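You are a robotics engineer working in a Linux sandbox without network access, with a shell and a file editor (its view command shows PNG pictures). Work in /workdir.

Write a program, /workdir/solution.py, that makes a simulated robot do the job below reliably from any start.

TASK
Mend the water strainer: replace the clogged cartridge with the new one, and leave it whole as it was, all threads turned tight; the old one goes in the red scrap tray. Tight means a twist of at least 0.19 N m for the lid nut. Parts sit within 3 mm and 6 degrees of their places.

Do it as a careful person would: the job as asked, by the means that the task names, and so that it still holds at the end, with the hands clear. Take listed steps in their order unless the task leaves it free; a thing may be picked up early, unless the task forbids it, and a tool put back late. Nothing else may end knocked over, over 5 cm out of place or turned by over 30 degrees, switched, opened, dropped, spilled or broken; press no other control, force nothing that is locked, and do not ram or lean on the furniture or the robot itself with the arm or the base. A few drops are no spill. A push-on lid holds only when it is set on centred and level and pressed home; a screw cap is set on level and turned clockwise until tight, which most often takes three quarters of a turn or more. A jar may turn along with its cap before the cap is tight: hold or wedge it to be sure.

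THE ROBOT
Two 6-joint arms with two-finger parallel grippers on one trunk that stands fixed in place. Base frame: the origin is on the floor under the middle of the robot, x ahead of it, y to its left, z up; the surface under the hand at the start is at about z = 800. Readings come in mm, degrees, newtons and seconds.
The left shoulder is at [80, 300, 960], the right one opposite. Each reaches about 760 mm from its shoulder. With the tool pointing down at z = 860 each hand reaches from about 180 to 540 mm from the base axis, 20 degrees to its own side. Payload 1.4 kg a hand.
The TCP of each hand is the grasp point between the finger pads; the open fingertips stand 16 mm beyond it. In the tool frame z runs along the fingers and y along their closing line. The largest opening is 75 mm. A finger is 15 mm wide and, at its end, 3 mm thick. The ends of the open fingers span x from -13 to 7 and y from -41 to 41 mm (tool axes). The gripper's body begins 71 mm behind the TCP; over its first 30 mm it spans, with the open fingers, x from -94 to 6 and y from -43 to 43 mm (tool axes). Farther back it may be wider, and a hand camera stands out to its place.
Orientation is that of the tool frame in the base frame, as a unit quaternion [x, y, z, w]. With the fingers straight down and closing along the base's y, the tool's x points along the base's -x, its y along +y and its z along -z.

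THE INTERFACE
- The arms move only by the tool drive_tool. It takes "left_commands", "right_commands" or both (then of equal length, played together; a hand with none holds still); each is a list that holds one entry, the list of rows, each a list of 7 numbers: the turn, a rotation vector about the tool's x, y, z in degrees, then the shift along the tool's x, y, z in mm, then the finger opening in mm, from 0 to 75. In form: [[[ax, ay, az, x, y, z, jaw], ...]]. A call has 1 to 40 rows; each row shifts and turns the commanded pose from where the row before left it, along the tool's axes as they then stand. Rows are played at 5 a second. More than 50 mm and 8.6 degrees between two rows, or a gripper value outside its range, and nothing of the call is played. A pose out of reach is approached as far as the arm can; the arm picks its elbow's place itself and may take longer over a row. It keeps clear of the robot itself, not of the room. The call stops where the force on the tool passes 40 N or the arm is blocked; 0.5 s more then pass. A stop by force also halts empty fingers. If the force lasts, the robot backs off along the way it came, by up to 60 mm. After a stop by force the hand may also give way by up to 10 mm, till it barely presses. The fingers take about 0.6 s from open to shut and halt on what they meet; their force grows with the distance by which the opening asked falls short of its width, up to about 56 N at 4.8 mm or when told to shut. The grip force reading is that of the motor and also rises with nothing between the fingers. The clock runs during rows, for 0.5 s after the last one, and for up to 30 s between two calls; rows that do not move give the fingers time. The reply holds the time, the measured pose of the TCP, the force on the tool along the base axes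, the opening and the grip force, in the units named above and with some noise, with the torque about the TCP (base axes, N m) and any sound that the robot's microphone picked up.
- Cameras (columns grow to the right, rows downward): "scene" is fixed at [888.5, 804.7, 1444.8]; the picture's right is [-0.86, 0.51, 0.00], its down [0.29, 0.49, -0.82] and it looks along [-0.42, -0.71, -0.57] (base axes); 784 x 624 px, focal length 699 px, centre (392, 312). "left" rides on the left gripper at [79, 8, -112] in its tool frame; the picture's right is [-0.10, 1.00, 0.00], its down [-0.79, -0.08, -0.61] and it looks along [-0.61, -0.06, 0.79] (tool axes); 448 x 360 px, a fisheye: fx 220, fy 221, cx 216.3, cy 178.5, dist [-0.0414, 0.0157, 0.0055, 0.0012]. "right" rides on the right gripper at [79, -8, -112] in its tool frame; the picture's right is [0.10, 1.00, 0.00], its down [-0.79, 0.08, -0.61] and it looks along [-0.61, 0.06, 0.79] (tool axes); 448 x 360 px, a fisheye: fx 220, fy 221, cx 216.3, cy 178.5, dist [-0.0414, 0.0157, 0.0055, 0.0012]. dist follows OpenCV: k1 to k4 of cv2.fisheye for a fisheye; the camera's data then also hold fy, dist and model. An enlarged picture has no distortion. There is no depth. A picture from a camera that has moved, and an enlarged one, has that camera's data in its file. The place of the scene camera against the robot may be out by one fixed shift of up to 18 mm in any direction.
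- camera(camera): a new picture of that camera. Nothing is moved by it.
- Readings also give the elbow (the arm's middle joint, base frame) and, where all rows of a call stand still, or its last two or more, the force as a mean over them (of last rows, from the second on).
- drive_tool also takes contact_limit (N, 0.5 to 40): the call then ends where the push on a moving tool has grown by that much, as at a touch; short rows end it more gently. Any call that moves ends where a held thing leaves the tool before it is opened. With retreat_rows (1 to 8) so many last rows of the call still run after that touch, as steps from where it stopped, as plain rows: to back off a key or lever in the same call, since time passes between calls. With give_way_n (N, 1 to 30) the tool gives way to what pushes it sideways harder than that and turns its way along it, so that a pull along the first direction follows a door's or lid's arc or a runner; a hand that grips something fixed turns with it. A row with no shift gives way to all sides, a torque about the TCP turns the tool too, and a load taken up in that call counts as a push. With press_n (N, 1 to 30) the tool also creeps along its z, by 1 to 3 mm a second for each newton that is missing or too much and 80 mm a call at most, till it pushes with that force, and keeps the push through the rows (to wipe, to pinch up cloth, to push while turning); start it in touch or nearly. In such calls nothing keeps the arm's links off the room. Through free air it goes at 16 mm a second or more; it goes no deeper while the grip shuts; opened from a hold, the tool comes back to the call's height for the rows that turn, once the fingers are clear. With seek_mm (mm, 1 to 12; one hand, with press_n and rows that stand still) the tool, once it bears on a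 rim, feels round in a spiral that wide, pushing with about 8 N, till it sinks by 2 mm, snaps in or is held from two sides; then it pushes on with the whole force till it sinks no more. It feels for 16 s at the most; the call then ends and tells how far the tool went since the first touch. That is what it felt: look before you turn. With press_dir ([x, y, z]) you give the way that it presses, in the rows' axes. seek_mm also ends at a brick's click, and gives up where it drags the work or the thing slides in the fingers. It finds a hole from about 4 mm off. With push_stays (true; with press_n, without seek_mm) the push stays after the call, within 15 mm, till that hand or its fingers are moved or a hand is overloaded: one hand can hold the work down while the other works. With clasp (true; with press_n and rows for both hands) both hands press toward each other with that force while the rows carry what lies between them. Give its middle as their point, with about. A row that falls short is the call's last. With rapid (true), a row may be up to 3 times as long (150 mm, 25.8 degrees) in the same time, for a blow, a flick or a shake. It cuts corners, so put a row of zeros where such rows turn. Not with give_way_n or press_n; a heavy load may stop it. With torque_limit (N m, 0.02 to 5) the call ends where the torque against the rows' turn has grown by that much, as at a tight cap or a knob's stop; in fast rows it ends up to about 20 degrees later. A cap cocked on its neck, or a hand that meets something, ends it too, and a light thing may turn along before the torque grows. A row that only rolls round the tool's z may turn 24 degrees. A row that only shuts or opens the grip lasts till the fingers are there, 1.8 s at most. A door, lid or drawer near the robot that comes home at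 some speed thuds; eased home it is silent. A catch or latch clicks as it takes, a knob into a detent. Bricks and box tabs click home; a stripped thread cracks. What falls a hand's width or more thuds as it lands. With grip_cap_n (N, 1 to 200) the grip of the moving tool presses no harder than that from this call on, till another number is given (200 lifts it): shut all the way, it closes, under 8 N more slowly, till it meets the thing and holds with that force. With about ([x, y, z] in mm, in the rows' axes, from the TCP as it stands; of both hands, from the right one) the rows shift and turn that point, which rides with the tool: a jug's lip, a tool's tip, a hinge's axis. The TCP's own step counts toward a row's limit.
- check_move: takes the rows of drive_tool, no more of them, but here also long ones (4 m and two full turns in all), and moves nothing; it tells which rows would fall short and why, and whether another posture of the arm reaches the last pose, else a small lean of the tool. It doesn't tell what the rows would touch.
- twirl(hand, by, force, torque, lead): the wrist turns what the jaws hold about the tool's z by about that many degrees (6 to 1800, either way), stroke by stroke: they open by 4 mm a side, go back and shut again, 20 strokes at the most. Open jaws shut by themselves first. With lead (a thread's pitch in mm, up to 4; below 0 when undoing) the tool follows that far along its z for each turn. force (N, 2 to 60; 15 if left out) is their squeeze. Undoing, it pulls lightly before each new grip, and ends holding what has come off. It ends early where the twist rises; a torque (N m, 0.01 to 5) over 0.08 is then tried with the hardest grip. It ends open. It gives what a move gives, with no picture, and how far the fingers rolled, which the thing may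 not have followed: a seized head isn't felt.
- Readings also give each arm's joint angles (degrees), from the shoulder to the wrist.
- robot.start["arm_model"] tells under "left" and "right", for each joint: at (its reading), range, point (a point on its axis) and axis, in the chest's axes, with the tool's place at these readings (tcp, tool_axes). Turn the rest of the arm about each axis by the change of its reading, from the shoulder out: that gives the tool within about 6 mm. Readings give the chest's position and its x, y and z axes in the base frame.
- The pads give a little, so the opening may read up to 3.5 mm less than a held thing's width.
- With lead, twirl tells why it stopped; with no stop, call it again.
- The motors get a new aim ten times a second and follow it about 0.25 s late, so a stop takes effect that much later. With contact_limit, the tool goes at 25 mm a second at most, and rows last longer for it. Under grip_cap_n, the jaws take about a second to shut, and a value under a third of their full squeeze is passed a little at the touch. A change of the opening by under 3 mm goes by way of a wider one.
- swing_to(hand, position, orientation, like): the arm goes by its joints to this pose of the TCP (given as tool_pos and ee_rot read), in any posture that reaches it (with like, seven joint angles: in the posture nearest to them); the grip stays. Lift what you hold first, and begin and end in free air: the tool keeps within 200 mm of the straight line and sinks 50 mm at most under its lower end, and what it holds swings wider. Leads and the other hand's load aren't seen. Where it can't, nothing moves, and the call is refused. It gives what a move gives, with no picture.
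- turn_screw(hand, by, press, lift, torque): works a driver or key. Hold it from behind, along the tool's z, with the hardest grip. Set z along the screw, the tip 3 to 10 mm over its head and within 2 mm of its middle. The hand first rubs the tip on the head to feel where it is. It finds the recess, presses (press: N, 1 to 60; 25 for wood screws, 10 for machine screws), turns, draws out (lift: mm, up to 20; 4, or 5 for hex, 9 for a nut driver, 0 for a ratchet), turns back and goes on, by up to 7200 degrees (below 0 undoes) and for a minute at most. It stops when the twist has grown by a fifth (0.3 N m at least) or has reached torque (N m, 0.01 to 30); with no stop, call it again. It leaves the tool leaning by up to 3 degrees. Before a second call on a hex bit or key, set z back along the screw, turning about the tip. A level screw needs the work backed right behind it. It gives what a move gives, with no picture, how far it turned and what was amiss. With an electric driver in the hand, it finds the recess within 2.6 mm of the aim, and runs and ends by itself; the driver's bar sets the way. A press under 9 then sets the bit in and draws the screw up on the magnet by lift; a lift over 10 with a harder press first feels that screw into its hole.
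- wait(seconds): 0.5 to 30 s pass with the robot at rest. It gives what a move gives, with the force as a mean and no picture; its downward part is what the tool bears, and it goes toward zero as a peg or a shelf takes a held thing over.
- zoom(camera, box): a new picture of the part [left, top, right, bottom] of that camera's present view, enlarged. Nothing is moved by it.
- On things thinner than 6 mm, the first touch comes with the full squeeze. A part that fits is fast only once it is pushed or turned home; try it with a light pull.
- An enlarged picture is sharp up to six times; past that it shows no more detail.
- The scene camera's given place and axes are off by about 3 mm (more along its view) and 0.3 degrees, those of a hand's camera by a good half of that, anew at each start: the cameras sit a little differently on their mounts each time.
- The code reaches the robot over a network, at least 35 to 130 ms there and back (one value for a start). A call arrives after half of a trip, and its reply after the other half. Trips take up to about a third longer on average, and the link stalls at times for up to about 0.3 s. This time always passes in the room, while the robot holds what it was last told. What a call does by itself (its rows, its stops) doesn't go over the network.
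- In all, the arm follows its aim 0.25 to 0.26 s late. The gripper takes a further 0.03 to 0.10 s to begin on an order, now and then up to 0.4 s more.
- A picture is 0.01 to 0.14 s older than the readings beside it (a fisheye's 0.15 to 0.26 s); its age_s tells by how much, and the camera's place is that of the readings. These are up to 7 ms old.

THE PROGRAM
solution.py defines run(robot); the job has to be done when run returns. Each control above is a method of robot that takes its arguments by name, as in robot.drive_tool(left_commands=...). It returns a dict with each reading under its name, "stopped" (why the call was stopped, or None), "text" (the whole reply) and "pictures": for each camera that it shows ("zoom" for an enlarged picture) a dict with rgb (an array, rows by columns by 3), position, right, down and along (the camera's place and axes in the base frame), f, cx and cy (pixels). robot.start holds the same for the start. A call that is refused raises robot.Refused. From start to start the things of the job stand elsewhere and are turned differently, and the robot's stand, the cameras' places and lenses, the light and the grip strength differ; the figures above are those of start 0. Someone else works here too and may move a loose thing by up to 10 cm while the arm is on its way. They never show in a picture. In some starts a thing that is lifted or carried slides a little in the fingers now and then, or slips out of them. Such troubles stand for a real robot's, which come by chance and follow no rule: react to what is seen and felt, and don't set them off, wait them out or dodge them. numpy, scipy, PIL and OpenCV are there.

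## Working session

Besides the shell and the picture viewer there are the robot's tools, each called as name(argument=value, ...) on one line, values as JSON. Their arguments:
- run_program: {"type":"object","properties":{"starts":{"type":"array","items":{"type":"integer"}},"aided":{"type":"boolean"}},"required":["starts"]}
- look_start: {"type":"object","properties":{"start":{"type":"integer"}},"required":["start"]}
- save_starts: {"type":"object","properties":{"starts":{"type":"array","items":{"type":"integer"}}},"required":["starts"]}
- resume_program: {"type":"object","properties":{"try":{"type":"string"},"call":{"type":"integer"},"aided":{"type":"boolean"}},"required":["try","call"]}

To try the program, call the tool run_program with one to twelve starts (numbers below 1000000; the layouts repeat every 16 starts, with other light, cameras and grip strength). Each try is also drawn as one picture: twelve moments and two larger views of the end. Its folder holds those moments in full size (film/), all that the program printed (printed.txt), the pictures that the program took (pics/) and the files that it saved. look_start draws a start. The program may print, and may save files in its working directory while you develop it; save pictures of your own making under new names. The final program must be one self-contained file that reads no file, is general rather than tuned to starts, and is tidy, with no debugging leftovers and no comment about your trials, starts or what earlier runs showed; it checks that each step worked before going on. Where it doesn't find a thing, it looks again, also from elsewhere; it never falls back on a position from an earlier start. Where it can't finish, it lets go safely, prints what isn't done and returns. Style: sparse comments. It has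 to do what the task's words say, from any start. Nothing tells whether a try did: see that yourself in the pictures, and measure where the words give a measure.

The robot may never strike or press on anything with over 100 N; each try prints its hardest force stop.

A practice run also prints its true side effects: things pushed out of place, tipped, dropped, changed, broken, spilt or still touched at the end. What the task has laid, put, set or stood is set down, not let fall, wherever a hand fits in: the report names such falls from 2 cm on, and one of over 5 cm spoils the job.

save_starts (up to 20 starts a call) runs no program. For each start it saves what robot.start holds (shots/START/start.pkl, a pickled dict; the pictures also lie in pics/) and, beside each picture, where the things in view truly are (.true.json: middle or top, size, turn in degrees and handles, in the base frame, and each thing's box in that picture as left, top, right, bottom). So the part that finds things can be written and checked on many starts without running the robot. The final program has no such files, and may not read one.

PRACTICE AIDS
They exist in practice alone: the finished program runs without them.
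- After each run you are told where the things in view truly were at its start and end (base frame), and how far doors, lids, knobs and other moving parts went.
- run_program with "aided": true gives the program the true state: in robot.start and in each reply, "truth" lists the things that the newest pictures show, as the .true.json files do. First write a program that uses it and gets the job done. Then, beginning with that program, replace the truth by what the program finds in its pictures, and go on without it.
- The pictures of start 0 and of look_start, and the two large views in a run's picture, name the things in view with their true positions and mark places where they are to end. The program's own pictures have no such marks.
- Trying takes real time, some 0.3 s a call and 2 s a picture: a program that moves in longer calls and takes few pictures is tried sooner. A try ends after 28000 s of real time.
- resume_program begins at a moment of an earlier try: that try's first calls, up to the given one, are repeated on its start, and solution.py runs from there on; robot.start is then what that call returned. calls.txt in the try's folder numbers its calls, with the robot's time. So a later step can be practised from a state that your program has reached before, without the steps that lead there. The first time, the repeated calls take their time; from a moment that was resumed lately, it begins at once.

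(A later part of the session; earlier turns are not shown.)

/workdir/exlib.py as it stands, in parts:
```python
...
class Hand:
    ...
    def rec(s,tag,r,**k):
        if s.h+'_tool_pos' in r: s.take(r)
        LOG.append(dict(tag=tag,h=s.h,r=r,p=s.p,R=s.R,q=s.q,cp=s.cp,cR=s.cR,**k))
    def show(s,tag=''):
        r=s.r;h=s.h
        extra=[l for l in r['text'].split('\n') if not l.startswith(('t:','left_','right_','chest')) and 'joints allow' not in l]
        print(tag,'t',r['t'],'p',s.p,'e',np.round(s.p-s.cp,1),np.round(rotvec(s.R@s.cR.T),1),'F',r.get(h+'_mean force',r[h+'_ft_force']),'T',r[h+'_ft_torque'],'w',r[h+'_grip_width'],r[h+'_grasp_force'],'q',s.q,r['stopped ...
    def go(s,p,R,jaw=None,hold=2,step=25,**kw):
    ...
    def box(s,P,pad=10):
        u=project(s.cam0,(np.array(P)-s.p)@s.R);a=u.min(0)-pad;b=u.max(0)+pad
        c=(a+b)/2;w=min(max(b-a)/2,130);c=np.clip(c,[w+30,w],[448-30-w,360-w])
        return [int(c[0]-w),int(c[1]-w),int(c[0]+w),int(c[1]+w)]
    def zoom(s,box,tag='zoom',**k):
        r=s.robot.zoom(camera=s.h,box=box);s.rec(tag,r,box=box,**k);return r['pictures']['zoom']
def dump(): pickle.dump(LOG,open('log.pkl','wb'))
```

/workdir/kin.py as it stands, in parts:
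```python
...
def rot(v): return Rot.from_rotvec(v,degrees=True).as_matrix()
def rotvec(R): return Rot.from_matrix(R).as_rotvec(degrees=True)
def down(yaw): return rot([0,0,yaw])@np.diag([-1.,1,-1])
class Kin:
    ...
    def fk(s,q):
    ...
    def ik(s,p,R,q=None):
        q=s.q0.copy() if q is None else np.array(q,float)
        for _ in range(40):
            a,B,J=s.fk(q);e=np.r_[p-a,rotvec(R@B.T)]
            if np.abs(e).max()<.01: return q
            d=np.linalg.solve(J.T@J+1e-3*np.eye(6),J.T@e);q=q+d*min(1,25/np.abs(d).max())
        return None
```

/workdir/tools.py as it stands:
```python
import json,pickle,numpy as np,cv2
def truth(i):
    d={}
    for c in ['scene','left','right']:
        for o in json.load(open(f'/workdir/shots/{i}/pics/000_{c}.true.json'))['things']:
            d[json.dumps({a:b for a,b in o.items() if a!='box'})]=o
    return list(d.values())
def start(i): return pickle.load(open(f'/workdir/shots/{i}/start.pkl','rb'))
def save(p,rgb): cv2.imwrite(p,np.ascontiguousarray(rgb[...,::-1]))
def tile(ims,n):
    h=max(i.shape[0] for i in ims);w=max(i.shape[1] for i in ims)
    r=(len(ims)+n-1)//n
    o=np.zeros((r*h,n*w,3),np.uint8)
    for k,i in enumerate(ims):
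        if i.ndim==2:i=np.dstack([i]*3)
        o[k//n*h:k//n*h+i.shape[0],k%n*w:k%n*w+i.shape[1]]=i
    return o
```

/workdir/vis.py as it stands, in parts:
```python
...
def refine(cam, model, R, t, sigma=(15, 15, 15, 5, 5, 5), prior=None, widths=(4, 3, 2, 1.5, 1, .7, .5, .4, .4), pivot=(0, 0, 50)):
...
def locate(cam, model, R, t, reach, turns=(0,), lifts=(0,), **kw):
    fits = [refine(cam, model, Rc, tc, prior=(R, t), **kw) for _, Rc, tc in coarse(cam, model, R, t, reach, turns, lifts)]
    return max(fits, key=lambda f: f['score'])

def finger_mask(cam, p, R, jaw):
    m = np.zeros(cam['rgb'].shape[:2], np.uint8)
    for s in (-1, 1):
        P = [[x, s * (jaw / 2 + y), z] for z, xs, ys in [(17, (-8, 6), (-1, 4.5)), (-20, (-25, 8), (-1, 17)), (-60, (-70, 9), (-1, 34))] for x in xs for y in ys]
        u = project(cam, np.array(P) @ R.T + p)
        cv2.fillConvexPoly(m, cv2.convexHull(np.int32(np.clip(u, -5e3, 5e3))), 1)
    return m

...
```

View /workdir/v/a.png

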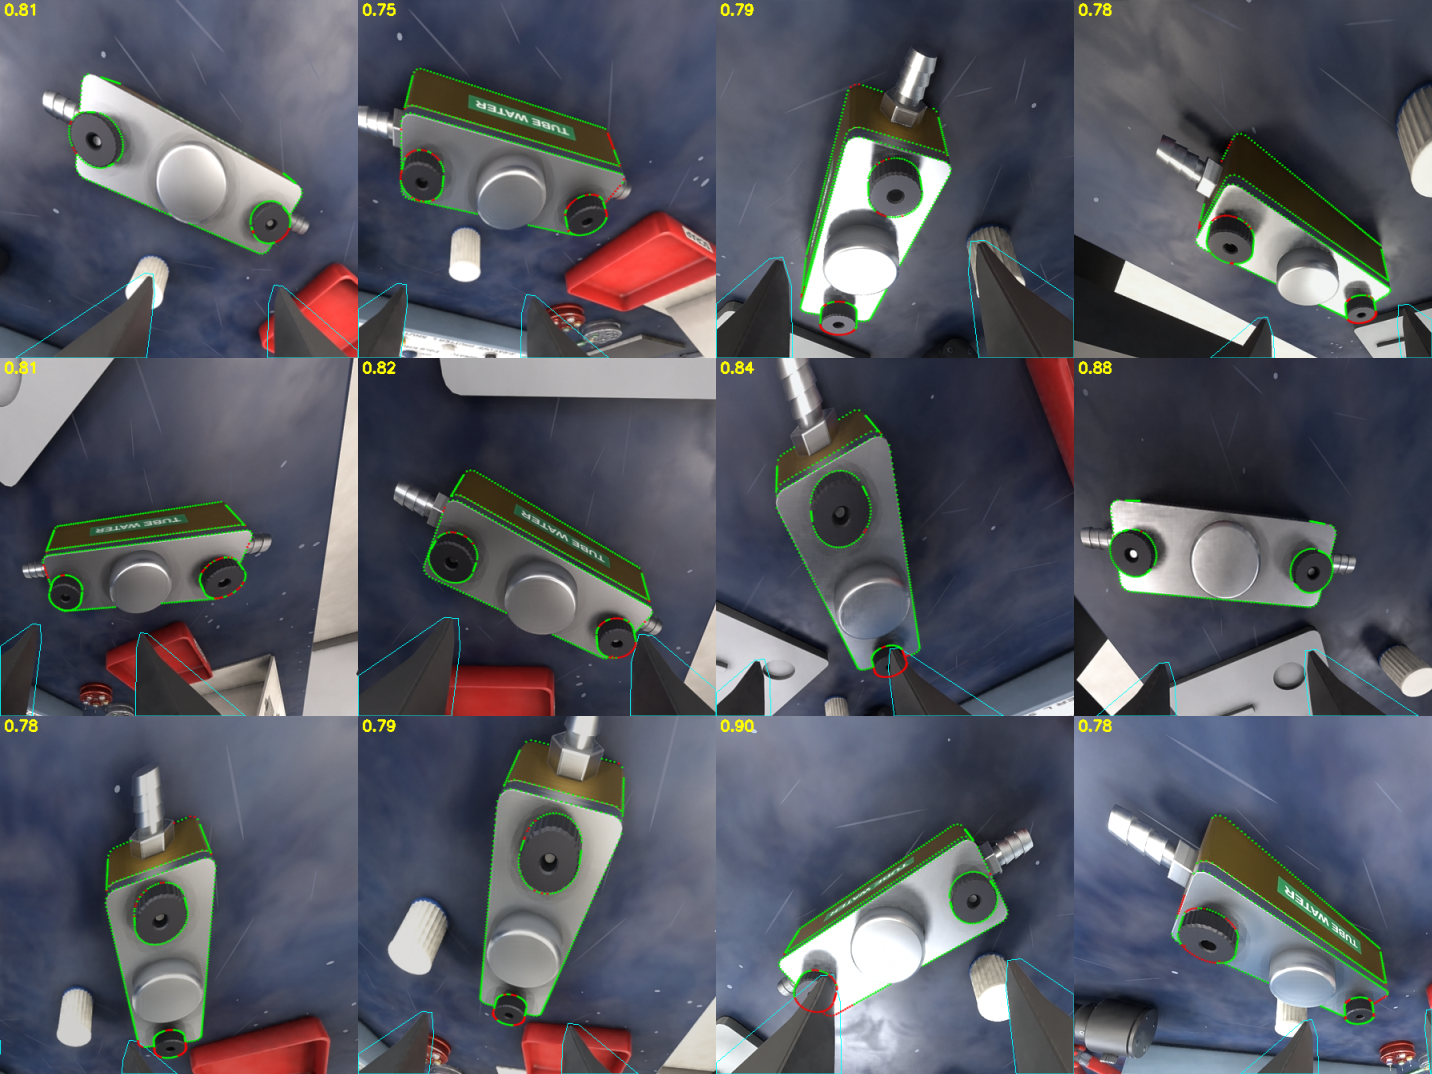

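```bash
cd /workdir; cat > t4.py <<'E'
from tools import *
from kin import *
np.set_printoptions(linewidth=200,suppress=True,precision=1)
O=pickle.load(open('cal.pkl','rb'))
for st in [0,9,14]:
  for h in ['right','left']:
    if (st,h)==(0,'left'): continue
    K=Kin(start(st),h);print(st,h)
    for o in [o for o in O if o['st']==st and o['h']==h][:14 if st==9 else 7]:
        p,R,J=K.fk(o['q'])
        dq=np.linalg.solve(J,np.r_[o['dp'],o['dR']])
        cq=np.linalg.solve(J,np.r_[o['cp']-o['p'],rotvec(o['cR']@o['R'].T)])
        print(o['q'],'dp',o['dp'],'dR',o['dR'],'dq',dq,'c-q',cq)
E
python3 t4.py
```

```text
0 right
[26.9 30.2 81.5 67.8 89.3 -5.3] dp [ 1.8  0.4 -2.2] dR [ 0.9  0.3 -1.1] dq [-0.6  0.3 -0.  -0.5 -1.   0.5] c-q [ 0.3  1.  -1.1  0.7  0.8  0.8]
[33.8 45.9 53.9 79.4 89.5  1.5] dp [ 1.2 -0.7 -3.3] dR [ 0.8 -0.5 -1. ] dq [-0.4 -1.   2.4 -2.2 -0.4  0.6] c-q [ 0.3  1.1 -0.7  0.3  0.5  0.8]
[31.7 47.5 47.5 84.1 89.6  0.5] dp [ 0.2  0.9 -1.8] dR [ 1.1 -0.7 -0.9] dq [-0.2 -1.8  3.4 -2.8 -0.6  0.7] c-q [-0.   1.2 -0.6  0.3  0.4 -0.4]
[31.  36.7 69.  75.5 89.6 -0.4] dp [-0.8  0.6 -3. ] dR [ 0.6  0.6 -0.9] dq [-0.3  0.2  0.5 -0.4 -0.8  0.6] c-q [-0.3 -0.8  0.2 -0.6  0.5 -0.5]
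[ 29.   14.2 102.9  56.6  72.2 -66.3] dp [-1.4  1.1 -0.7] dR [-0.   0.4 -1.1] dq [ 0.2  0.1  0.1 -0.2 -0.1  1.4] c-q [-0.4 -1.3  0.9 -0.8 -0.8 -0.9]
[ 30.1  26.9  84.9  67.5  89.6 -19.2] dp [ 1.2  0.8 -1.7] dR [ 0.7  0.5 -0.9] dq [-0.4  0.5 -0.3 -0.1 -0.9  0.5] c-q [-0.   1.  -1.1  0.9  0.4  0.8]
[ 33.3  11.8 101.9  49.3  82.2 -22.5] dp [ 0.5 -0.8 -0.9] dR [-0.3  1.3 -1.2] dq [-0.4  1.  -1.2  1.3 -0.2  1. ] c-q [ 0.5 -1.5  1.1 -1.  -0.3 -0.5]
9 right
[47.6 50.9 45.6 82.7 90.4  0.7] dp [ 3.5 -1.4 -0.1] dR [-1.7  0.4  0.2] dq [-0.1  3.1 -5.3  3.8  0.9 -0.4] c-q [ 0.4  1.3 -1.3  0.8 -0.5  0.1]
[43.2 37.3 70.5 53.8 89.1 -3.4] dp [-1.6 -0.9 -1.7] dR [-2.9  0.5  0. ] dq [ 0.7  2.1 -3.4  3.6  1.9  0.1] c-q [-0.2 -1.6  1.2 -1.2 -0.6 -0.5]
[48.2 35.2 70.5 65.7 89.5  1. ] dp [ 2.1 -2.5 -0.5] dR [-2.3  1.3  0.5] dq [-0.2  2.7 -4.1  4.   0.5 -0.8] c-q [ 0.4 -1.8 -0.3  0.6  0.7  0.5]
[47.1 33.3 79.1 59.2 89.5  0.2] dp [-0.5 -0.4 -0.3] dR [-3.   0.9  0.4] dq [ 0.6  2.7 -4.1  4.2  1.3 -0.1] c-q [-0.4 -1.6  0.7 -0.7  0.4 -0.7]
[ 48.3  34.8  68.7  69.5  82.7 -50.6] dp [ 2.  -2.6  0.7] dR [-2.4 -0.1 -0.4] dq [ 0.2  1.8 -3.   2.9  1.7  0.4] c-q [ 0.6  1.1 -0.9  0.6 -0.6 -0.7]
[ 44.1  20.  101.1  33.3  77.2 -25. ] dp [-2.3 -1.9 -1.3] dR [-3.9  0.1 -0.7] dq [ 1.3  1.5 -2.7  3.8  3.3  0.6] c-q [-0.3 -1.3  0.6 -0.8 -0.7  0.7]
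[ 44.   34.7  74.9  42.7  76.2 -26.8] dp [-1.1 -1.2 -2.9] dR [-2.3  0.1  0. ] dq [ 0.5  1.3 -2.1  2.5  1.6 -0.3] c-q [-0.5  1.7 -1.8  1.4 -1.  -0.5]
[48.8 26.7 83.7 50.5 95.8 17.5] dp [ 1.4 -2.5 -0.8] dR [-2.3  1.3  0.6] dq [-0.2  2.2 -3.5  3.8  0.3 -0.9] c-q [ 0.5 -1.4  0.9  0.8  0.6  0.6]
[ 46.3  32.   69.7  69.5  84.5 -38. ] dp [-0.3  0.   1.5] dR [-2.6  0.1 -0. ] dq [ 0.7  2.1 -3.6  3.4  1.8  0.5] c-q [-0.4  1.3 -1.2  0.9 -0.7 -0.5]
[ 49.   36.5  66.9  69.9  83.1 -49. ] dp [ 1.  -3.8  0.5] dR [-2.4  0.2 -0.8] dq [ 0.1  1.7 -2.8  3.   1.5  0.7] c-q [ 1.1  2.7 -2.3  0.4 -1.1 -4. ]
[ 49.1  36.6  66.6  69.9  83.1 -49.8] dp [ 2.2 -3.2  0.6] dR [-2.3  0.  -0.1] dq [ 0.1  1.8 -2.9  2.9  1.5  0. ] c-q [ 3.3 -2.7  3.7 -9.9 -5.7 16.9]
[46.3 31.1 81.3 44.8 95.6 -5.6] dp [-2.  -0.1 -1.8] dR [-2.9  0.7  0.4] dq [ 0.8  2.1 -3.2  3.6  1.6 -0.2] c-q [ 3.2 -5.   5.9 -7.2  0.9 19.4]
[ 46.3  17.8  99.9  41.7 111.4  23.4] dp [-0.5  0.4  1.3] dR [-3.   1.5  0.8] dq [ 0.5  2.4 -3.8  4.4  0.8 -0.7] c-q [ 6.5 -1.9  1.8  1.   1.3 24. ]
[38.7 35.6 68.2 59.5 99.1 -2.6] dp [-1.9  1.5  2. ] dR [-3.   0.3 -0.3] dq [ 1.1  2.3 -4.1  4.   2.5  0.7] c-q [ 2.4 -6.6 12.5 -7.8 -4.2 17.4]
9 left
[45.7 45.4 56.5 74.  90.1  2.7] dp [13.5 -4.7 -2.3] dR [ 0.6 -3.7 -4.3] dq [ 0.6  1.2 -1.8 -1.6  2.8 -3.8] c-q [ 0.4  3.9 -5.6  5.7  0.   0.9]
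[47.9 23.8 92.3 44.7 91.6  4.9] dp [ 7.7  1.3 -2.9] dR [ 3.4 -2.1 -3.4] dq [ 0.6  2.  -2.3  1.3  2.6 -3.9] c-q [ 0.4  0.6 -1.6  0.4  0.4  0.6]
[44.9 23.2 85.3 51.6 91.2  2.7] dp [ 6.3 -1.6 -2.9] dR [ 3.3 -2.5 -3.5] dq [ 1.2  1.8 -2.   0.6  3.1 -3.6] c-q [ 0.1  0.8 -3.1  2.1 -0.3 -0.2]
[42.3 21.5 94.7 53.1 90.3  0.1] dp [ 6.1 -0.8 -1.1] dR [ 3.3 -1.8 -4.2] dq [ 1.3  1.9 -2.4  1.3  3.1 -3.5] c-q [ 0.   0.4 -1.2  1.5 -0.3 -0.2]
[ 42.8  36.9  61.1  80.3  90.  -26.4] dp [ 7.8 -3.1 -0.9] dR [ 2.6 -2.1 -4. ] dq [ 1.2  2.1 -3.   1.1  3.2 -2.9] c-q [ 0.5  3.5 -4.2  2.4 -0.  -0.6]
[44.9 41.1 56.2 81.2 90.   1.6] dp [ 8.5 -0.8 -2.7] dR [ 2.1 -2.2 -4.2] dq [ 0.8  2.  -2.8  0.7  3.  -3.5] c-q [ 0.5  3.2 -3.7  2.1  0.1  1. ]
[ 44.9  11.1 107.4  32.9  83.4 -12.1] dp [ 6.6 -0.4 -2.3] dR [ 3.9 -2.8 -2.9] dq [ 1.2  1.9 -2.3  1.5  3.4 -3.8] c-q [ 0.3  0.3 -0.8 -0.2 -0.4 -0.2]
[ 48.7  36.9  62.9  78.2  89.5 -20.3] dp [ 7.7 -2.6 -2.2] dR [ 2.2 -2.4 -3.9] dq [ 1.1  1.8 -2.2  0.6  3.2 -3. ] c-q [ 0.4  3.9 -4.7  2.9  0.4 -0.4]
[ 52.4  38.3  62.5  77.2  89.7 -51.3] dp [ 6.8 -6.1 -1.6] dR [ 3.3 -2.7 -3.9] dq [ 1.6  3.1 -4.1  2.   4.1 -2.5] c-q [ 0.4  3.2 -2.4  1.2  0.3 -0.3]
[37.9 16.5 99.5 44.6 87.3 -8.6] dp [ 5.9 -0.8 -0.7] dR [ 4.  -2.1 -3.9] dq [ 1.5  1.8 -2.4  1.5  3.4 -3.8] c-q [ 0.2  0.2 -0.7  0.  -0.   1. ]
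[ 50.1  19.5  93.1  46.1  86.6 -10.3] dp [ 8.5 -1.1 -2.7] dR [ 3.  -2.9 -3.1] dq [ 0.8  1.9 -2.1  0.9  3.  -3.7] c-q [ 0.1  2.8 -3.1  1.9 -0.5 -0.4]
[41.3 24.6 88.9 64.8 89.7  5.8] dp [ 6.2 -0.7 -0. ] dR [ 2.9 -1.5 -4.6] dq [ 1.3  2.  -2.8  1.7  3.  -3.4] c-q [-0.1  3.  -3.3  2.1  0.4  0.7]
[ 45.4  28.7  83.1  66.5  89.6 -28.1] dp [ 8.2 -2.5 -0.3] dR [ 2.7 -2.1 -4.1] dq [ 1.2  1.9 -2.4  1.   3.3 -3. ] c-q [ 0.5  3.1 -3.5  2.2  0.3 -0.4]
[42.1 21.5 87.  61.6 90.3  4.3] dp [ 5.6 -1.2 -1. ] dR [ 3.4 -1.7 -4.5] dq [ 1.4  2.2 -2.8  1.7  3.  -3.7] c-q [-0.   0.7 -1.3  0.6  0.5  0.8]
14 right
[37.9 30.  73.1 57.6 87.3 -6.1] dp [  2.7 -12.5  -7.2] dR [-6.3  1.5  2.8] dq [-0.   4.1 -5.4  6.6  2.9 -4. ] c-q [ 0.3  1.2 -1.4 -0.4  0.6  0.5]
[36.6 22.1 89.3 40.  86.7 -6.5] dp [  1.2 -11.5 -11.6] dR [-6.6  1.4  2.4] dq [ 0.2  3.5 -3.9  5.7  2.9 -4.1] c-q [-0.3 -1.2  0.7 -0.8 -0.6 -0.2]
[41.7 22.3 89.7 46.7 88.7 -2.4] dp [  5.2 -14.5  -7.4] dR [-6.5  1.8  2.5] dq [-0.6  4.1 -5.1  6.8  2.3 -4.2] c-q [ 0.1 -0.1  0.9  0.5  0.6  0.3]
[45.3 24.9 82.6 52.  89.9  0.9] dp [  5.6 -15.1  -8.5] dR [-6.4  0.7  2.6] dq [-0.5  3.4 -3.9  5.5  2.7 -4.3] c-q [ 0.3  1.  -0.9  0.3  0.6  0.5]
[45.3 24.9 82.5 52.1 90.1  1.4] dp [  5.4 -15.2  -8.2] dR [-6.4  0.7  2.8] dq [-0.5  3.4 -3.9  5.6  2.6 -4.5] c-q [  4.9   8.9 -12.7  13.5  18.8  66.7]
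[44.9 27.4 78.9 54.3 90.1  4.3] dp [  4.7 -12.6  -7.8] dR [-6.2  0.5  3.2] dq [-0.1  3.5 -4.2  5.4  2.7 -4.5] c-q [ -4.8  12.8 -13.2  15.8  13.1  81.9]
[ 44.9  20.1  92.2  41.7  86.5 -27.5] dp [  4.2 -13.4 -11.2] dR [-6.9  0.7  2.5] dq [-0.2  3.5 -3.6  5.7  2.8 -4.3] c-q [  2.7   9.7 -11.3   9.3  26.2  85.3]
14 left
[45.8 24.9 89.1 45.5 90.8  3.3] dp [ 2.5  7.5 -2.7] dR [2.7 1.4 0.4] dq [-0.6  1.9 -2.7  3.7  0.7 -0.5] c-q [ 0.5  0.9  0.4 -0.8  0.4 -0.3]
[41.4 45.7 49.6 83.9 90.4 -1.4] dp [ 2.6  2.9 -0.2] dR [ 2.1  0.3 -0.1] dq [ 0.   2.3 -3.8  3.   1.4 -0.1] c-q [-0.3  0.7 -0.4  0.5 -0.5 -0.5]
[44.6 19.3 89.4 52.7 90.6  1.4] dp [ 1.6  6.3 -1.6] dR [3.3 1.3 0.5] dq [-0.2  2.3 -3.2  4.1  1.5 -0.1] c-q [ 0.6 -1.2  0.9 -1.   0.2  0.7]
[37.9 27.8 85.9 47.4 88.5 -4.7] dp [-0.8  5.1 -1.1] dR [2.8 0.9 0.2] dq [ 0.2  1.4 -2.3  3.3  1.7 -0.1] c-q [-0.3  0.7 -0.8 -1.1 -0.3 -0.4]
[ 41.2  27.7  86.9  48.5  66.1 -52.1] dp [ 2.6  7.4 -4.3] dR [2.4 0.2 0.4] dq [-0.3  1.  -1.1  2.   1.7 -0.4] c-q [ 0.5 -0.4 -1.1  0.8 -0.8 -0.7]
[43.2 25.6 88.7 46.6 88.1 -4.2] dp [ 1.5  6.8 -2.6] dR [3.  1.1 0.4] dq [-0.2  1.9 -2.6  3.5  1.4 -0.4] c-q [ 0.5 -1.1 -0.4  0.6  0.6  0.6]
[43.9 48.  47.2 84.1 90.3 33.1] dp [ 3.8  5.8 -1.2] dR [ 1.8  0.6 -0.2] dq [-0.5  2.2 -3.5  3.   0.9 -0.7] c-q [ 0.1  0.7 -0.2  0.1 -0.3  0.4]
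```

```bash
cd /workdir; cat > ex3.py <<'E'
def run(robot):
    T={o['name']:o for o in robot.start['truth']}
    b=T['strainer body'];c=np.array(b['centre']);Rb=rot([0,0,b['yaw']])
    P=[np.r_[c[:2],0]+Rb@[x,y,z] for x in(-72,72) for y in(-28,28) for z in (800,866)]
    H=Hand(robot,'right')
    if H.p[2]<940: H.go([H.p[0],H.p[1],940],H.R)
    H.go([c[0],c[1],935],down(20));H.go([c[0],c[1],915],down(20))
    q=H.K.ik(H.cp,H.cR);box=H.box(P,20)
    for j,amp in enumerate([1.6,2.6,2.6,2.6,2.4,2.4]):
        for a in [-1,-.75,-.5,-.25,0,.25,.5,.75,1,.75,.5,.25,0,-.25,-.5,-.75,-1,0]:
            qq=q.copy();qq[j]+=a*amp
            p,R,_=H.K.fk(qq);H.go(p,R,hold=2);H.zoom(box,body=b,j=j,a=a*amp,F=H.r.get('right_mean force'),Tq=H.r['right_ft_torque'])
    dump()
E
cat kin.py exlib.py ex3.py > solution.py
```

```text
(no output)
```

run_program(starts=[0], aided=true)

```text
start 0: the program ran to its end; ended at 138 s after 218 calls; force stops 0; side effects: none; picture: runs/005_start0/film.png
truly, at the start (base frame, mm): strainer body middle [378.0, -104.0, 830.0], turned -77.0 degrees; new cartridge middle [478.0, -89.0, 825.0], turned 152.0 degrees; strainer lid middle [378.0, -104.0, 854.0], turned -77.0 degrees; lid nut middle [365.0, -50.0, 858.0], turned -77.0 degrees; lid nut middle [391.0, -159.0, 858.0], turned -77.0 degrees; red scrap tray top [418.0, 113.0, 804.0], turned -89.0 degrees; strainer leaflet middle [383.0, 401.0, 933.0], turned -92.0 degrees; spares board middle [395.0, -372.0, 810.0], turned -101.0 degrees; scrap tray middle [418.0, 113.0, 815.0], turned -89.0 degrees; tool head middle [555.0, -304.0, 825.0], turned 147.0 degrees; green sample pin middle [570.0, 229.0, 831.0], turned -90.0 degrees; yellow sample pin middle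 [548.0, 157.0, 831.0], turned -90.0 degrees; silver sample puck middle [570.0, 250.0, 812.0], turned -90.0 degrees; white sample pin middle [540.0, 133.0, 831.0], turned -90.0 degrees; yellow sample pin middle [590.0, 243.0, 831.0], turned -90.0 degrees; green sample pin middle [572.0, 157.0, 831.0], turned -90.0 degrees
truly, at the end (base frame, mm): strainer body middle [378.0, -104.0, 830.0], turned -77.0 degrees; new cartridge middle [478.0, -89.0, 825.0], turned 152.0 degrees; strainer lid middle [378.0, -104.0, 854.0], turned -77.0 degrees; lid nut middle [365.0, -50.0, 858.0], turned -77.0 degrees; lid nut middle [391.0, -159.0, 858.0], turned -77.0 degrees; red scrap tray top [418.0, 113.0, 804.0], turned -89.0 degrees; strainer leaflet middle [383.0, 401.0, 933.0], turned -92.0 degrees; scrap tray middle [418.0, 113.0, 815.0], turned -89.0 degrees; tool head middle [555.0, -304.0, 825.0], turned 147.0 degrees; spares board middle [395.0, -372.0, 810.0], turned -101.0 degrees; white sample pin middle [540.0, 133.0, 831.0], turned -90.0 degrees; red sample pin middle [560.0, 119.0, 831.0], turned -90.0 degrees; right shutter button middle [688.0, -110.0, 863.0], slid to -0.0 (shut 0.0, open 3.0); red sample puck middle [560.0, 140.0, 812.0], turned -90.0 degrees; yellow sample pin middle [548.0, 157.0, 831.0], turned -90.0 degrees; blue sample pin middle [580.0, 133.0, 831.0], turned -90.0 degrees
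truly, parts that move: right shutter button slides from 0 (shut) to 3 (open) mm: -0 at the start, -0 to -0 on the way, -0 at the end; left shutter button slides from 0 (shut) to 3 (open) mm: -0 at the start, -0 to -0 on the way, -0 at the end; scan button slides from 0 (shut) to 3 (open) mm: -0 at the start, -0 to -0 on the way, -0 at the end
```

```bash
cd /workdir; cat > t5.py <<'E'
from tools import *
from vis import *
from kin import Kin
np.set_printoptions(linewidth=220,suppress=True,precision=2)
L=[l for l in pickle.load(open('runs/005_start0/log.pkl','rb')) if 'body' in l]
K=Kin(start(0),'right');D=[]
b=L[0]['body'];R,t=rot([0,0,b['yaw']]),np.array([*b['centre'][:2],800.])
f=None
for l in L:
    c=l['r']['pictures']['zoom'];c['mask']=finger_mask(c,l['p'],l['R'],75)
    f=locate(c,strainer,R,t,15) if f is None else refine(c,strainer,f['R'],f['t'],prior=(R,t),widths=(4,3,2,1,.7,.5,.4))
    dR=R@f['R'].T; p=dR@(l['p']-f['t'])+t
    D.append((l['j'],l['a'],K.ik(l['cp'],l['cR']),K.ik(l['p'],l['R']),K.ik(p,dR@l['R']),p,l['p'],f['score'],l['F'],l['Tq']))
pickle.dump(D,open('hy.pkl','wb'))
q0=D[17][2]
for j in range(6):
    d=[x for x in D if x[0]==j]
    print('joint',j)
    print(' cmd ',np.array([x[2][j]-q0[j] for x in d]))
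    print(' read',np.array([x[3][j]-q0[j] for x in d]))
    print(' t-r ',np.array([x[4][j]-x[3][j] for x in d]))
    dp=np.array([x[5]-x[6] for x in d]);print(' dp range',np.ptp(dp,axis=0),'other t-r std',np.std([x[4]-x[3] for x in d],axis=0))
    if j in(1,2,3):print(' dp',np.round(dp[[0,4,8,12,16]],1).tolist(),'F',[d[i][8] for i in(8,16)])
E
python3 t5.py
```

```text
joint 0
 cmd  [-1.6 -1.2 -0.8 -0.4  0.   0.4  0.8  1.2  1.6  1.2  0.8  0.4  0.  -0.4 -0.8 -1.2 -1.6  0. ]
 read [-1.2  -1.12 -0.81 -0.57 -0.32  0.16  0.48  1.08  1.48  1.43  1.14  0.96  0.43  0.05 -0.43 -0.8  -1.24 -0.27]
 t-r  [-0.33 -0.4  -0.63 -0.7  -0.69 -0.64 -0.67 -0.64 -0.68 -0.61 -0.31 -0.31 -0.31 -0.34 -0.31 -0.33 -0.35 -0.66]
 dp range [1.42 2.22 0.59] other t-r std [0.16 0.04 0.06 0.04 0.03 0.04]
joint 1
 cmd  [-2.6  -1.95 -1.3  -0.65  0.    0.65  1.3   1.95  2.6   1.95  1.3   0.65  0.   -0.65 -1.3  -1.95 -2.6   0.  ]
 read [-0.86 -0.75 -0.76 -0.64 -0.65 -0.28  0.37  1.15  1.38  1.36  1.34  1.35  1.27  1.23  0.55 -0.59 -0.67 -0.49]
 t-r  [0.56 0.59 0.54 0.53 0.49 0.42 0.42 0.35 0.39 0.42 0.42 0.51 0.51 0.52 0.59 0.63 0.63 0.52]
 dp range [0.61 0.75 1.18] other t-r std [0.05 0.08 0.08 0.08 0.04 0.04]
 dp [[1.5, -0.7, -2.9], [1.4, -0.6, -2.1], [1.1, -0.4, -2.1], [1.3, -0.6, -2.6], [1.6, -0.5, -2.9]] F [[-1.13, -0.17, 0.76], [1.78, 0.73, -0.98]]
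joint 2
 cmd  [-2.6  -1.95 -1.3  -0.65  0.    0.65  1.3   1.95  2.6   1.95  1.3   0.65  0.   -0.65 -1.3  -1.95 -2.6   0.  ]
 read [-2.39 -2.35 -2.27 -1.92 -1.52 -0.92  0.33  1.    1.4   1.34  1.31  1.36  0.39 -0.17 -1.29 -1.29 -1.72 -1.04]
 t-r  [ 0.01 -0.02 -0.05 -0.13 -0.12 -0.14 -0.17 -0.22 -0.31 -0.29 -0.27 -0.21 -0.2  -0.18 -0.02 -0.07 -0.06 -0.17]
 dp range [0.7  0.9  0.47] other t-r std [0.05 0.06 0.09 0.07 0.04 0.05]
 dp [[1.5, -0.9, -2.2], [1.7, -0.5, -2.1], [1.7, -0.3, -2.1], [1.2, -0.3, -2.1], [1.1, -0.6, -2.1]] F [[1.19, 0.29, 1.14], [-3.32, -1.72, -1.23]]
joint 3
 cmd  [-2.6  -1.95 -1.3  -0.65  0.    0.65  1.3   1.95  2.6   1.95  1.3   0.65  0.   -0.65 -1.3  -1.95 -2.6   0.  ]
 read [-1.31 -1.67 -1.51 -1.23 -0.63  0.69  0.69  1.87  1.85  1.98  1.8   1.7   0.63 -0.1  -0.21 -0.88 -1.74 -0.74]
 t-r  [-0.04 -0.12 -0.17 -0.26 -0.19 -0.18 -0.15 -0.14 -0.17 -0.11  0.02  0.22  0.01 -0.06 -0.04 -0.07 -0.03 -0.29]
 dp range [1.56 1.2  0.56] other t-r std [0.04 0.08 0.11 0.11 0.05 0.04]
 dp [[0.7, -0.4, -1.9], [1.5, 0.0, -2.1], [2.2, 0.2, -2.4], [1.2, -0.4, -2.3], [1.1, -1.0, -2.0]] F [[1.31, 0.63, 0.82], [-0.42, 0.14, 0.4]]
joint 4
 cmd  [-2.4 -1.8 -1.2 -0.6  0.   0.6  1.2  1.8  2.4  1.8  1.2  0.6  0.  -0.6 -1.2 -1.8 -2.4  0. ]
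 read [-1.64 -1.6  -1.53 -1.17 -0.77 -0.08  0.32  1.52  1.88  1.77  1.62  0.9   0.86  0.03 -0.7  -1.46 -1.82 -0.78]
 t-r  [-0.59 -0.69 -0.79 -0.79 -0.79 -0.83 -0.81 -0.88 -0.92 -0.75 -0.7  -0.57 -0.67 -0.64 -0.63 -0.58 -0.63 -0.91]
 dp range [1.31 1.5  0.47] other t-r std [0.05 0.04 0.05 0.06 0.11 0.02]
joint 5
 cmd  [-2.4 -1.8 -1.2 -0.6  0.   0.6  1.2  1.8  2.4  1.8  1.2  0.6  0.  -0.6 -1.2 -1.8 -2.4  0. ]
 read [-1.37 -1.39 -1.35 -1.25 -0.71 -0.29  0.53  0.99  1.89  1.88  1.8   1.39  0.82  0.01 -0.39 -1.15 -1.5  -0.71]
 t-r  [0.65 0.61 0.55 0.53 0.56 0.52 0.52 0.54 0.47 0.56 0.62 0.75 0.67 0.66 0.69 0.69 0.69 0.53]
 dp range [0.57 0.59 0.45] other t-r std [0.04 0.04 0.08 0.07 0.04 0.08]
```

```bash
cd /workdir; cat > ex4.py <<'E'
def run(robot):
    np.set_printoptions(linewidth=220,suppress=True,precision=2)
    f=open('out.txt','w')
    H=Hand(robot,'right')
    H.go([391,-159,935],down(20))
    c=np.array([391,-159,900.]);rng=np.random.default_rng(0)
    for up,step in [(25,25),(25,8),(25,3),(40,10),(15,4)]:
        E=[]
        for k in range(8):
            d=np.r_[rng.uniform(-2,2,2),0]
            H.go(c+d+[0,0,up+10],down(20),hold=0);H.go(c+d,down(20),step=step,hold=2)
            E.append(np.r_[H.p-H.cp,H.K.ik(H.cp,H.cR)-H.K.ik(H.p,H.R)])
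        print('vert',up,step,'mean',np.mean(E,0),'std',np.std(E,0),file=f)
    def rows(qs,hold=2):
        out=[]
        for q in qs:
            p,R,_=H.K.fk(q);out.append([*rotvec(H.cR.T@R),*(H.cR.T@(p-H.cp)),75]);H.cp,H.cR=p,R
        out+=[[0,0,0,0,0,0,75]]*hold
        H.rec('go',robot.drive_tool(right_commands=[[list(map(float,x)) for x in out]]))
    sg=np.array([1,1,1,-1,1,1.])
    for n in (2,4,10):
        E=[]
        for k in range(8):
            d=np.r_[rng.uniform(-2,2,2),0];q=H.K.ik(c+d,down(20))
            back=sg*[1.5,4,4,3.,2.5,2.5]
            rows([q-back/2,q-back,q-back]+[q-back*(1-(i+1)/n) for i in range(n)])
            E.append(np.r_[H.p-H.cp,H.K.ik(H.cp,H.cR)-H.K.ik(H.p,H.R)])
        print('joint',n,'mean',np.mean(E,0),'std',np.std(E,0),file=f)
    for n,rep in ((10,1),(24,1),(12,2)):
        E=[]
        for k in range(8):
            d=np.r_[rng.uniform(-3,3,3)];q=H.K.ik(c+d,down(20))
            amp=np.array([1,-2.6,-2.4,1.8,-1.3,1.3])*(1.3 if rep==1 else 1)
            rows([q]+[q+amp*(-1)**i*(1-.7*i/n) for i in range(n) for _ in range(rep)]+[q])
            E.append(np.r_[H.p-H.cp,H.K.ik(H.cp,H.cR)-H.K.ik(H.p,H.R)])
        print('dither',n,rep,'mean',np.mean(E,0),'std',np.std(E,0),file=f)
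    f.close()
    H.go([391,-159,900],down(13),jaw=45);H.go([391-3,-159+1,868-8],down(13),step=6);H.show('at')
    H.zoom([150,90,290,230])
    robot.zoom(camera='scene',box=[310,190,420,280])
    for k in range(3):
        r=robot.twirl(hand='right',by=-360 if k<2 else -1800,lead=-1.25,force=25);H.rec('twirl',r);H.show('twirl')
        print([o for o in robot.zoom(camera='scene',box=[310,190,420,280])['truth'] if 'nut' in o['name'] or 'body' in o['name']])
    dump()
E
cat kin.py exlib.py ex4.py > solution.py
```

```text
(no output)
```

run_program(starts=[0], aided=true)

```text
start 0: the program crashed; ended at 196 s after 106 calls; force stops 0; side effects: none; picture: runs/006_start0/film.png
truly, at the start (base frame, mm): strainer body middle [378.0, -104.0, 830.0], turned -77.0 degrees; new cartridge middle [478.0, -89.0, 825.0], turned 152.0 degrees; strainer lid middle [378.0, -104.0, 854.0], turned -77.0 degrees; lid nut middle [365.0, -50.0, 858.0], turned -77.0 degrees; lid nut middle [391.0, -159.0, 858.0], turned -77.0 degrees; red scrap tray top [418.0, 113.0, 804.0], turned -89.0 degrees; strainer leaflet middle [383.0, 401.0, 933.0], turned -92.0 degrees; spares board middle [395.0, -372.0, 810.0], turned -101.0 degrees; scrap tray middle [418.0, 113.0, 815.0], turned -89.0 degrees; tool head middle [555.0, -304.0, 825.0], turned 147.0 degrees; green sample pin middle [570.0, 229.0, 831.0], turned -90.0 degrees; yellow sample pin middle [548.0, 157.0, 831.0], turned -90.0 degrees; silver sample puck middle [570.0, 250.0, 812.0], turned -90.0 degrees; white sample pin middle [540.0, 133.0, 831.0], turned -90.0 degrees; yellow sample pin middle [590.0, 243.0, 831.0], turned -90.0 degrees; green sample pin middle [572.0, 157.0, 831.0],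 turned -90.0 degrees
truly, at the end (base frame, mm): strainer body middle [378.0, -104.0, 830.0], turned -77.0 degrees; new cartridge middle [478.0, -89.0, 825.0], turned 152.0 degrees; strainer lid middle [378.0, -104.0, 854.0], turned -77.0 degrees; lid nut middle [365.0, -50.0, 858.0], turned -77.0 degrees; lid nut middle [391.0, -159.0, 858.0], turned -77.0 degrees; red scrap tray top [418.0, 113.0, 804.0], turned -89.0 degrees; strainer leaflet middle [383.0, 401.0, 933.0], turned -92.0 degrees; tool head middle [555.0, -304.0, 825.0], turned 147.0 degrees; spares board middle [395.0, -372.0, 810.0], turned -101.0 degrees; scrap tray middle [418.0, 113.0, 815.0], turned -89.0 degrees; scan button middle [688.0, -200.0, 863.0], slid to -0.0 (shut 0.0, open 3.0); right shutter button middle [688.0, -110.0, 863.0], slid to -0.0 (shut 0.0, open 3.0); left shutter button middle [688.0, -20.0, 863.0], slid to -0.0 (shut 0.0, open 3.0); red sample pin middle [560.0, 119.0, 831.0], turned -90.0 degrees; white sample pin middle [540.0, 133.0, 831.0], turned -90.0 degrees; green sample pin middle [570.0, 229.0, 831.0], turned -90.0 degrees
truly, parts that move: scan button slides from 0 (shut) to 3 (open) mm: -0 at the start, -0 to -0 on the way, -0 at the end; right shutter button slides from 0 (shut) to 3 (open) mm: -0 at the start, -0 to -0 on the way, -0 at the end; left shutter button slides from 0 (shut) to 3 (open) mm: -0 at the start, -0 to -0 on the way, -0 at the end
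Traceback (most recent call last):
  File "solution.py", line 105, in run
    rows([q]+[q+amp*(-1)**i*(1-.7*i/n) for i in range(n) for _ in range(rep)]+[q])
    ~~~~^^^^^^^^^^^^^^^^^^^^^^^^^^^^^^^^^^^^^^^^^^^^^^^^^^^^^^^^^^^^^^^^^^^^^^^^^^
  File "solution.py", line 90, in rows
    H.rec('go',robot.drive_tool(right_commands=[[list(map(float,x)) for x in out]]))
               ~~~~~~~~~~~~~~~~^^^^^^^^^^^^^^^^^^^^^^^^^^^^^^^^^^^^^^^^^^^^^^^^^^^^
Refused: row 3 steps farther than a row can; nothing moved
```

```bash
cd /workdir; cat $(ls -d runs/*|tail -1)/out.txt; ls $(ls -d runs/*|tail -1)/pics/*.png
```

```text
vert 25 25 mean [ 1.14  1.36  8.26  0.14  0.61  1.07 -1.03  0.47 -0.47] std [0.67 0.82 1.84 0.12 0.24 0.17 0.09 0.04 0.14]
vert 25 8 mean [ 1.24  1.56  7.84  0.08  0.64  0.94 -0.84  0.46 -0.14] std [0.6  0.4  1.62 0.06 0.29 0.19 0.09 0.05 0.07]
vert 25 3 mean [ 1.47  1.65  8.01  0.03  0.44  1.27 -1.12  0.37 -0.13] std [0.28 0.61 1.22 0.07 0.14 0.18 0.16 0.03 0.15]
vert 40 10 mean [ 0.71  1.75  8.09 -0.02  0.33  1.4  -1.41  0.38 -0.14] std [0.5  0.78 1.16 0.1  0.19 0.18 0.07 0.05 0.19]
vert 15 4 mean [ 1.61  1.45  8.69  0.04  0.5   1.34 -1.2   0.34 -0.01] std [0.66 0.56 0.94 0.12 0.21 0.29 0.21 0.07 0.18]
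joint 2 mean [ 1.25 -0.25  8.16  0.3   0.81  0.75 -0.81  0.6   0.74] std [0.79 0.34 0.67 0.1  0.09 0.19 0.17 0.13 0.11]
joint 4 mean [ 1.56  0.07  9.94  0.26  0.95  0.97 -1.01  0.58  0.75] std [0.28 0.5  0.72 0.06 0.18 0.21 0.13 0.04 0.14]
joint 10 mean [ 1.54 -0.41  9.8   0.29  1.12  0.71 -0.78  0.49  0.73] std [0.56 0.27 0.59 0.05 0.23 0.36 0.27 0.06 0.08]
runs/006_start0/pics/000_left.png
runs/006_start0/pics/000_right.png
runs/006_start0/pics/000_scene.png
```

```bash
cd /workdir; python3 - <<'E'
s=open('ex4.py').read()
s=s.replace("[(25,25),(25,8),(25,3),(40,10),(15,4)]","[]").replace("for n in (2,4,10)","for n in ()").replace("np.array([1,-2.6,-2.4,1.8,-1.3,1.3])*(1.3 if rep==1 else 1)","np.array([.7,2.2,-2.1,1.5,-1.0,1.1])").replace("for k in range(8):\n            d=np.r_[rng.uniform(-3","for k in range(6):\n            d=np.r_[rng.uniform(-3")
s=s.replace("out+=[[0","out=[r for r in out];out+=[[0").replace("for x in out]]))","for x in out]],rapid=True))")
open('ex4.py','w').write(s)
E
cat kin.py exlib.py ex4.py > solution.py
```

```text
(no output)
```

run_program(starts=[0], aided=true)

```text
start 0: the program ran to its end; ended at 140 s after 29 calls; force stops 0; side effects: none; picture: runs/007_start0/film.png
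truly, at the start (base frame, mm): strainer body middle [378.0, -104.0, 830.0], turned -77.0 degrees; new cartridge middle [478.0, -89.0, 825.0], turned 152.0 degrees; strainer lid middle [378.0, -104.0, 854.0], turned -77.0 degrees; lid nut middle [365.0, -50.0, 858.0], turned -77.0 degrees; lid nut middle [391.0, -159.0, 858.0], turned -77.0 degrees; red scrap tray top [418.0, 113.0, 804.0], turned -89.0 degrees; strainer leaflet middle [383.0, 401.0, 933.0], turned -92.0 degrees; spares board middle [395.0, -372.0, 810.0], turned -101.0 degrees; scrap tray middle [418.0, 113.0, 815.0], turned -89.0 degrees; tool head middle [555.0, -304.0, 825.0], turned 147.0 degrees; green sample pin middle [570.0, 229.0, 831.0], turned -90.0 degrees; yellow sample pin middle [548.0, 157.0, 831.0], turned -90.0 degrees; silver sample puck middle [570.0, 250.0, 812.0], turned -90.0 degrees; white sample pin middle [540.0, 133.0, 831.0], turned -90.0 degrees; yellow sample pin middle [590.0, 243.0, 831.0], turned -90.0 degrees; green sample pin middle [572.0, 157.0, 831.0], turned -90.0 degrees
truly, at the end (base frame, mm): strainer body middle [378.0, -104.0, 830.0], turned -77.0 degrees; new cartridge middle [478.0, -89.0, 825.0], turned 152.0 degrees; strainer lid middle [378.0, -104.0, 854.0], turned -77.0 degrees; lid nut middle [365.0, -50.0, 858.0], turned -77.0 degrees; lid nut middle [391.0, -159.0, 858.0], turned -72.0 degrees; red scrap tray top [418.0, 113.0, 804.0], turned -89.0 degrees; strainer leaflet middle [383.0, 401.0, 933.0], turned -92.0 degrees; tool head middle [555.0, -304.0, 825.0], turned 147.0 degrees; spares board middle [395.0, -372.0, 810.0], turned -101.0 degrees; scrap tray middle [418.0, 113.0, 815.0], turned -89.0 degrees; scan button middle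 [688.0, -200.0, 863.0], slid to -0.0 (shut 0.0, open 3.0); right shutter button middle [688.0, -110.0, 863.0], slid to -0.0 (shut 0.0, open 3.0); left shutter button middle [688.0, -20.0, 863.0], slid to -0.0 (shut 0.0, open 3.0); red sample pin middle [560.0, 119.0, 831.0], turned -90.0 degrees; white sample pin middle [540.0, 133.0, 831.0], turned -90.0 degrees; green sample pin middle [570.0, 229.0, 831.0], turned -90.0 degrees
truly, parts that move: scan button slides from 0 (shut) to 3 (open) mm: -0 at the start, -0 to -0 on the way, -0 at the end; right shutter button slides from 0 (shut) to 3 (open) mm: -0 at the start, -0 to -0 on the way, -0 at the end; left shutter button slides from 0 (shut) to 3 (open) mm: -0 at the start, -0 to -0 on the way, -0 at the end
at t 100.7 p [ 391.1 -157.2  870.6] e [ 3.1  0.8 10.6] [ 0.5 -1.3  0.9] F [0.04, -0.15, 1.86] T [-0.04, 0.02, 0.04] w 45.0 0.0 q [22.3 31.3 89.5 57.8 90.   8.4] None []
twirl t 136.0 p [ 395.  -159.3  884. ] e [ 7.  -1.3 24. ] [-0.5 -0.4  4.8] F [2.16, 1.01, 1.02] T [-0.01, 0.06, -0.03] w 0.3 40.0 q [22.5 32.3 84.9 62.6 90.6  4.7] the grip shut on nothing ['fingers rolled: -3.0', 'strokes: 1', 'stopped: the grip shut on nothing']
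[{'name': 'strainer body', 'centre': [378.0, -104.0, 830.0], 'size': [200.0, 52.0, 61.0], 'yaw': -77.0, 'tilt': 0, 'foot_top_z': [800.0, 861.0]}, {'name': 'lid nut', 'centre': [365.0, -50.0, 858.0], 'size': [25.0, 25.0, 16.0], 'yaw': -77.0, 'tilt': 0, 'foot_top_z': [850.0, 866.0]}, {'name': 'lid nut', 'centre': [391.0, -159.0, 858.0], 'size': [25.0, 25.0, 16.0], 'yaw': -72.0, 'tilt': 0, 'foot_top_z': [850.0, 866.0]}]
twirl t 138.1 p [ 395.  -159.3  883.9] e [ 7.  -1.3 23.9] [-0.5 -0.4  4.8] F [1.97, 0.81, 0.99] T [0.01, 0.04, 0.0] w 0.3 40.6 q [22.5 32.3 85.  62.6 90.6  4.7] the jaws are shut, and hold nothing ['fingers rolled: 0.0', 'strokes: 0', 'stopped: the jaws are shut, and hold nothing']
[{'name': 'strainer body', 'centre': [378.0, -104.0, 830.0], 'size': [200.0, 52.0, 61.0], 'yaw': -77.0, 'tilt': 0, 'foot_top_z': [800.0, 861.0]}, {'name': 'lid nut', 'centre': [365.0, -50.0, 858.0], 'size': [25.0, 25.0, 16.0], 'yaw': -77.0, 'tilt': 0, 'foot_top_z': [850.0, 866.0]}, {'name': 'lid nut', 'centre': [391.0, -159.0, 858.0], 'size': [25.0, 25.0, 16.0], 'yaw': -72.0, 'tilt': 0, 'foot_top_z': [850.0, 866.0]}]
twirl t 140.3 p [ 394.9 -159.4  883.8] e [ 6.9 -1.4 23.8] [-0.5 -0.4  4.8] F [1.84, 0.83, 0.89] T [-0.02, 0.06, -0.02] w 0.3 40.7 q [22.5 32.3 85.  62.6 90.6  4.7] the jaws are shut, and hold nothing ['fingers rolled: 0.0', 'strokes: 0', 'stopped: the jaws are shut, and hold nothing']
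[{'name': 'strainer body', 'centre': [378.0, -104.0, 830.0], 'size': [200.0, 52.0, 61.0], 'yaw': -77.0, 'tilt': 0, 'foot_top_z': [800.0, 861.0]}, {'name': 'lid nut', 'centre': [365.0, -50.0, 858.0], 'size': [25.0, 25.0, 16.0], 'yaw': -77.0, 'tilt': 0, 'foot_top_z': [850.0, 866.0]}, {'name': 'lid nut', 'centre': [391.0, -159.0, 858.0], 'size': [25.0, 25.0, 16.0], 'yaw': -72.0, 'tilt': 0, 'foot_top_z': [850.0, 866.0]}]
```

```bash
cd /workdir; d=$(ls -d runs/*|tail -1); cat $d/out.txt; python3 -c "
from tools import *
import glob
f=sorted(glob.glob('$d/pics/*zoom.png'))
save('v/a.png',tile([cv2.resize(cv2.imread(x)[...,::-1],(400,320 if i else 400),interpolation=cv2.INTER_AREA) for i,x in enumerate(f)],3))"
```

```text
dither 10 1 mean [-2.06  0.41 -2.29 -0.06 -0.34 -0.12 -0.19  0.25 -0.11] std [0.76 0.83 2.27 0.11 0.42 0.1  0.16 0.06 0.24]
dither 24 1 mean [-1.65  0.49 -1.57 -0.09 -0.31  0.01 -0.25  0.16 -0.07] std [0.61 0.48 1.57 0.07 0.32 0.17 0.05 0.06 0.09]
dither 12 2 mean [-1.32 -0.9  -1.05  0.02 -0.08 -0.18 -0.13 -0.03  0.18] std [0.57 0.33 1.03 0.08 0.07 0.29 0.25 0.06 0.07]
```

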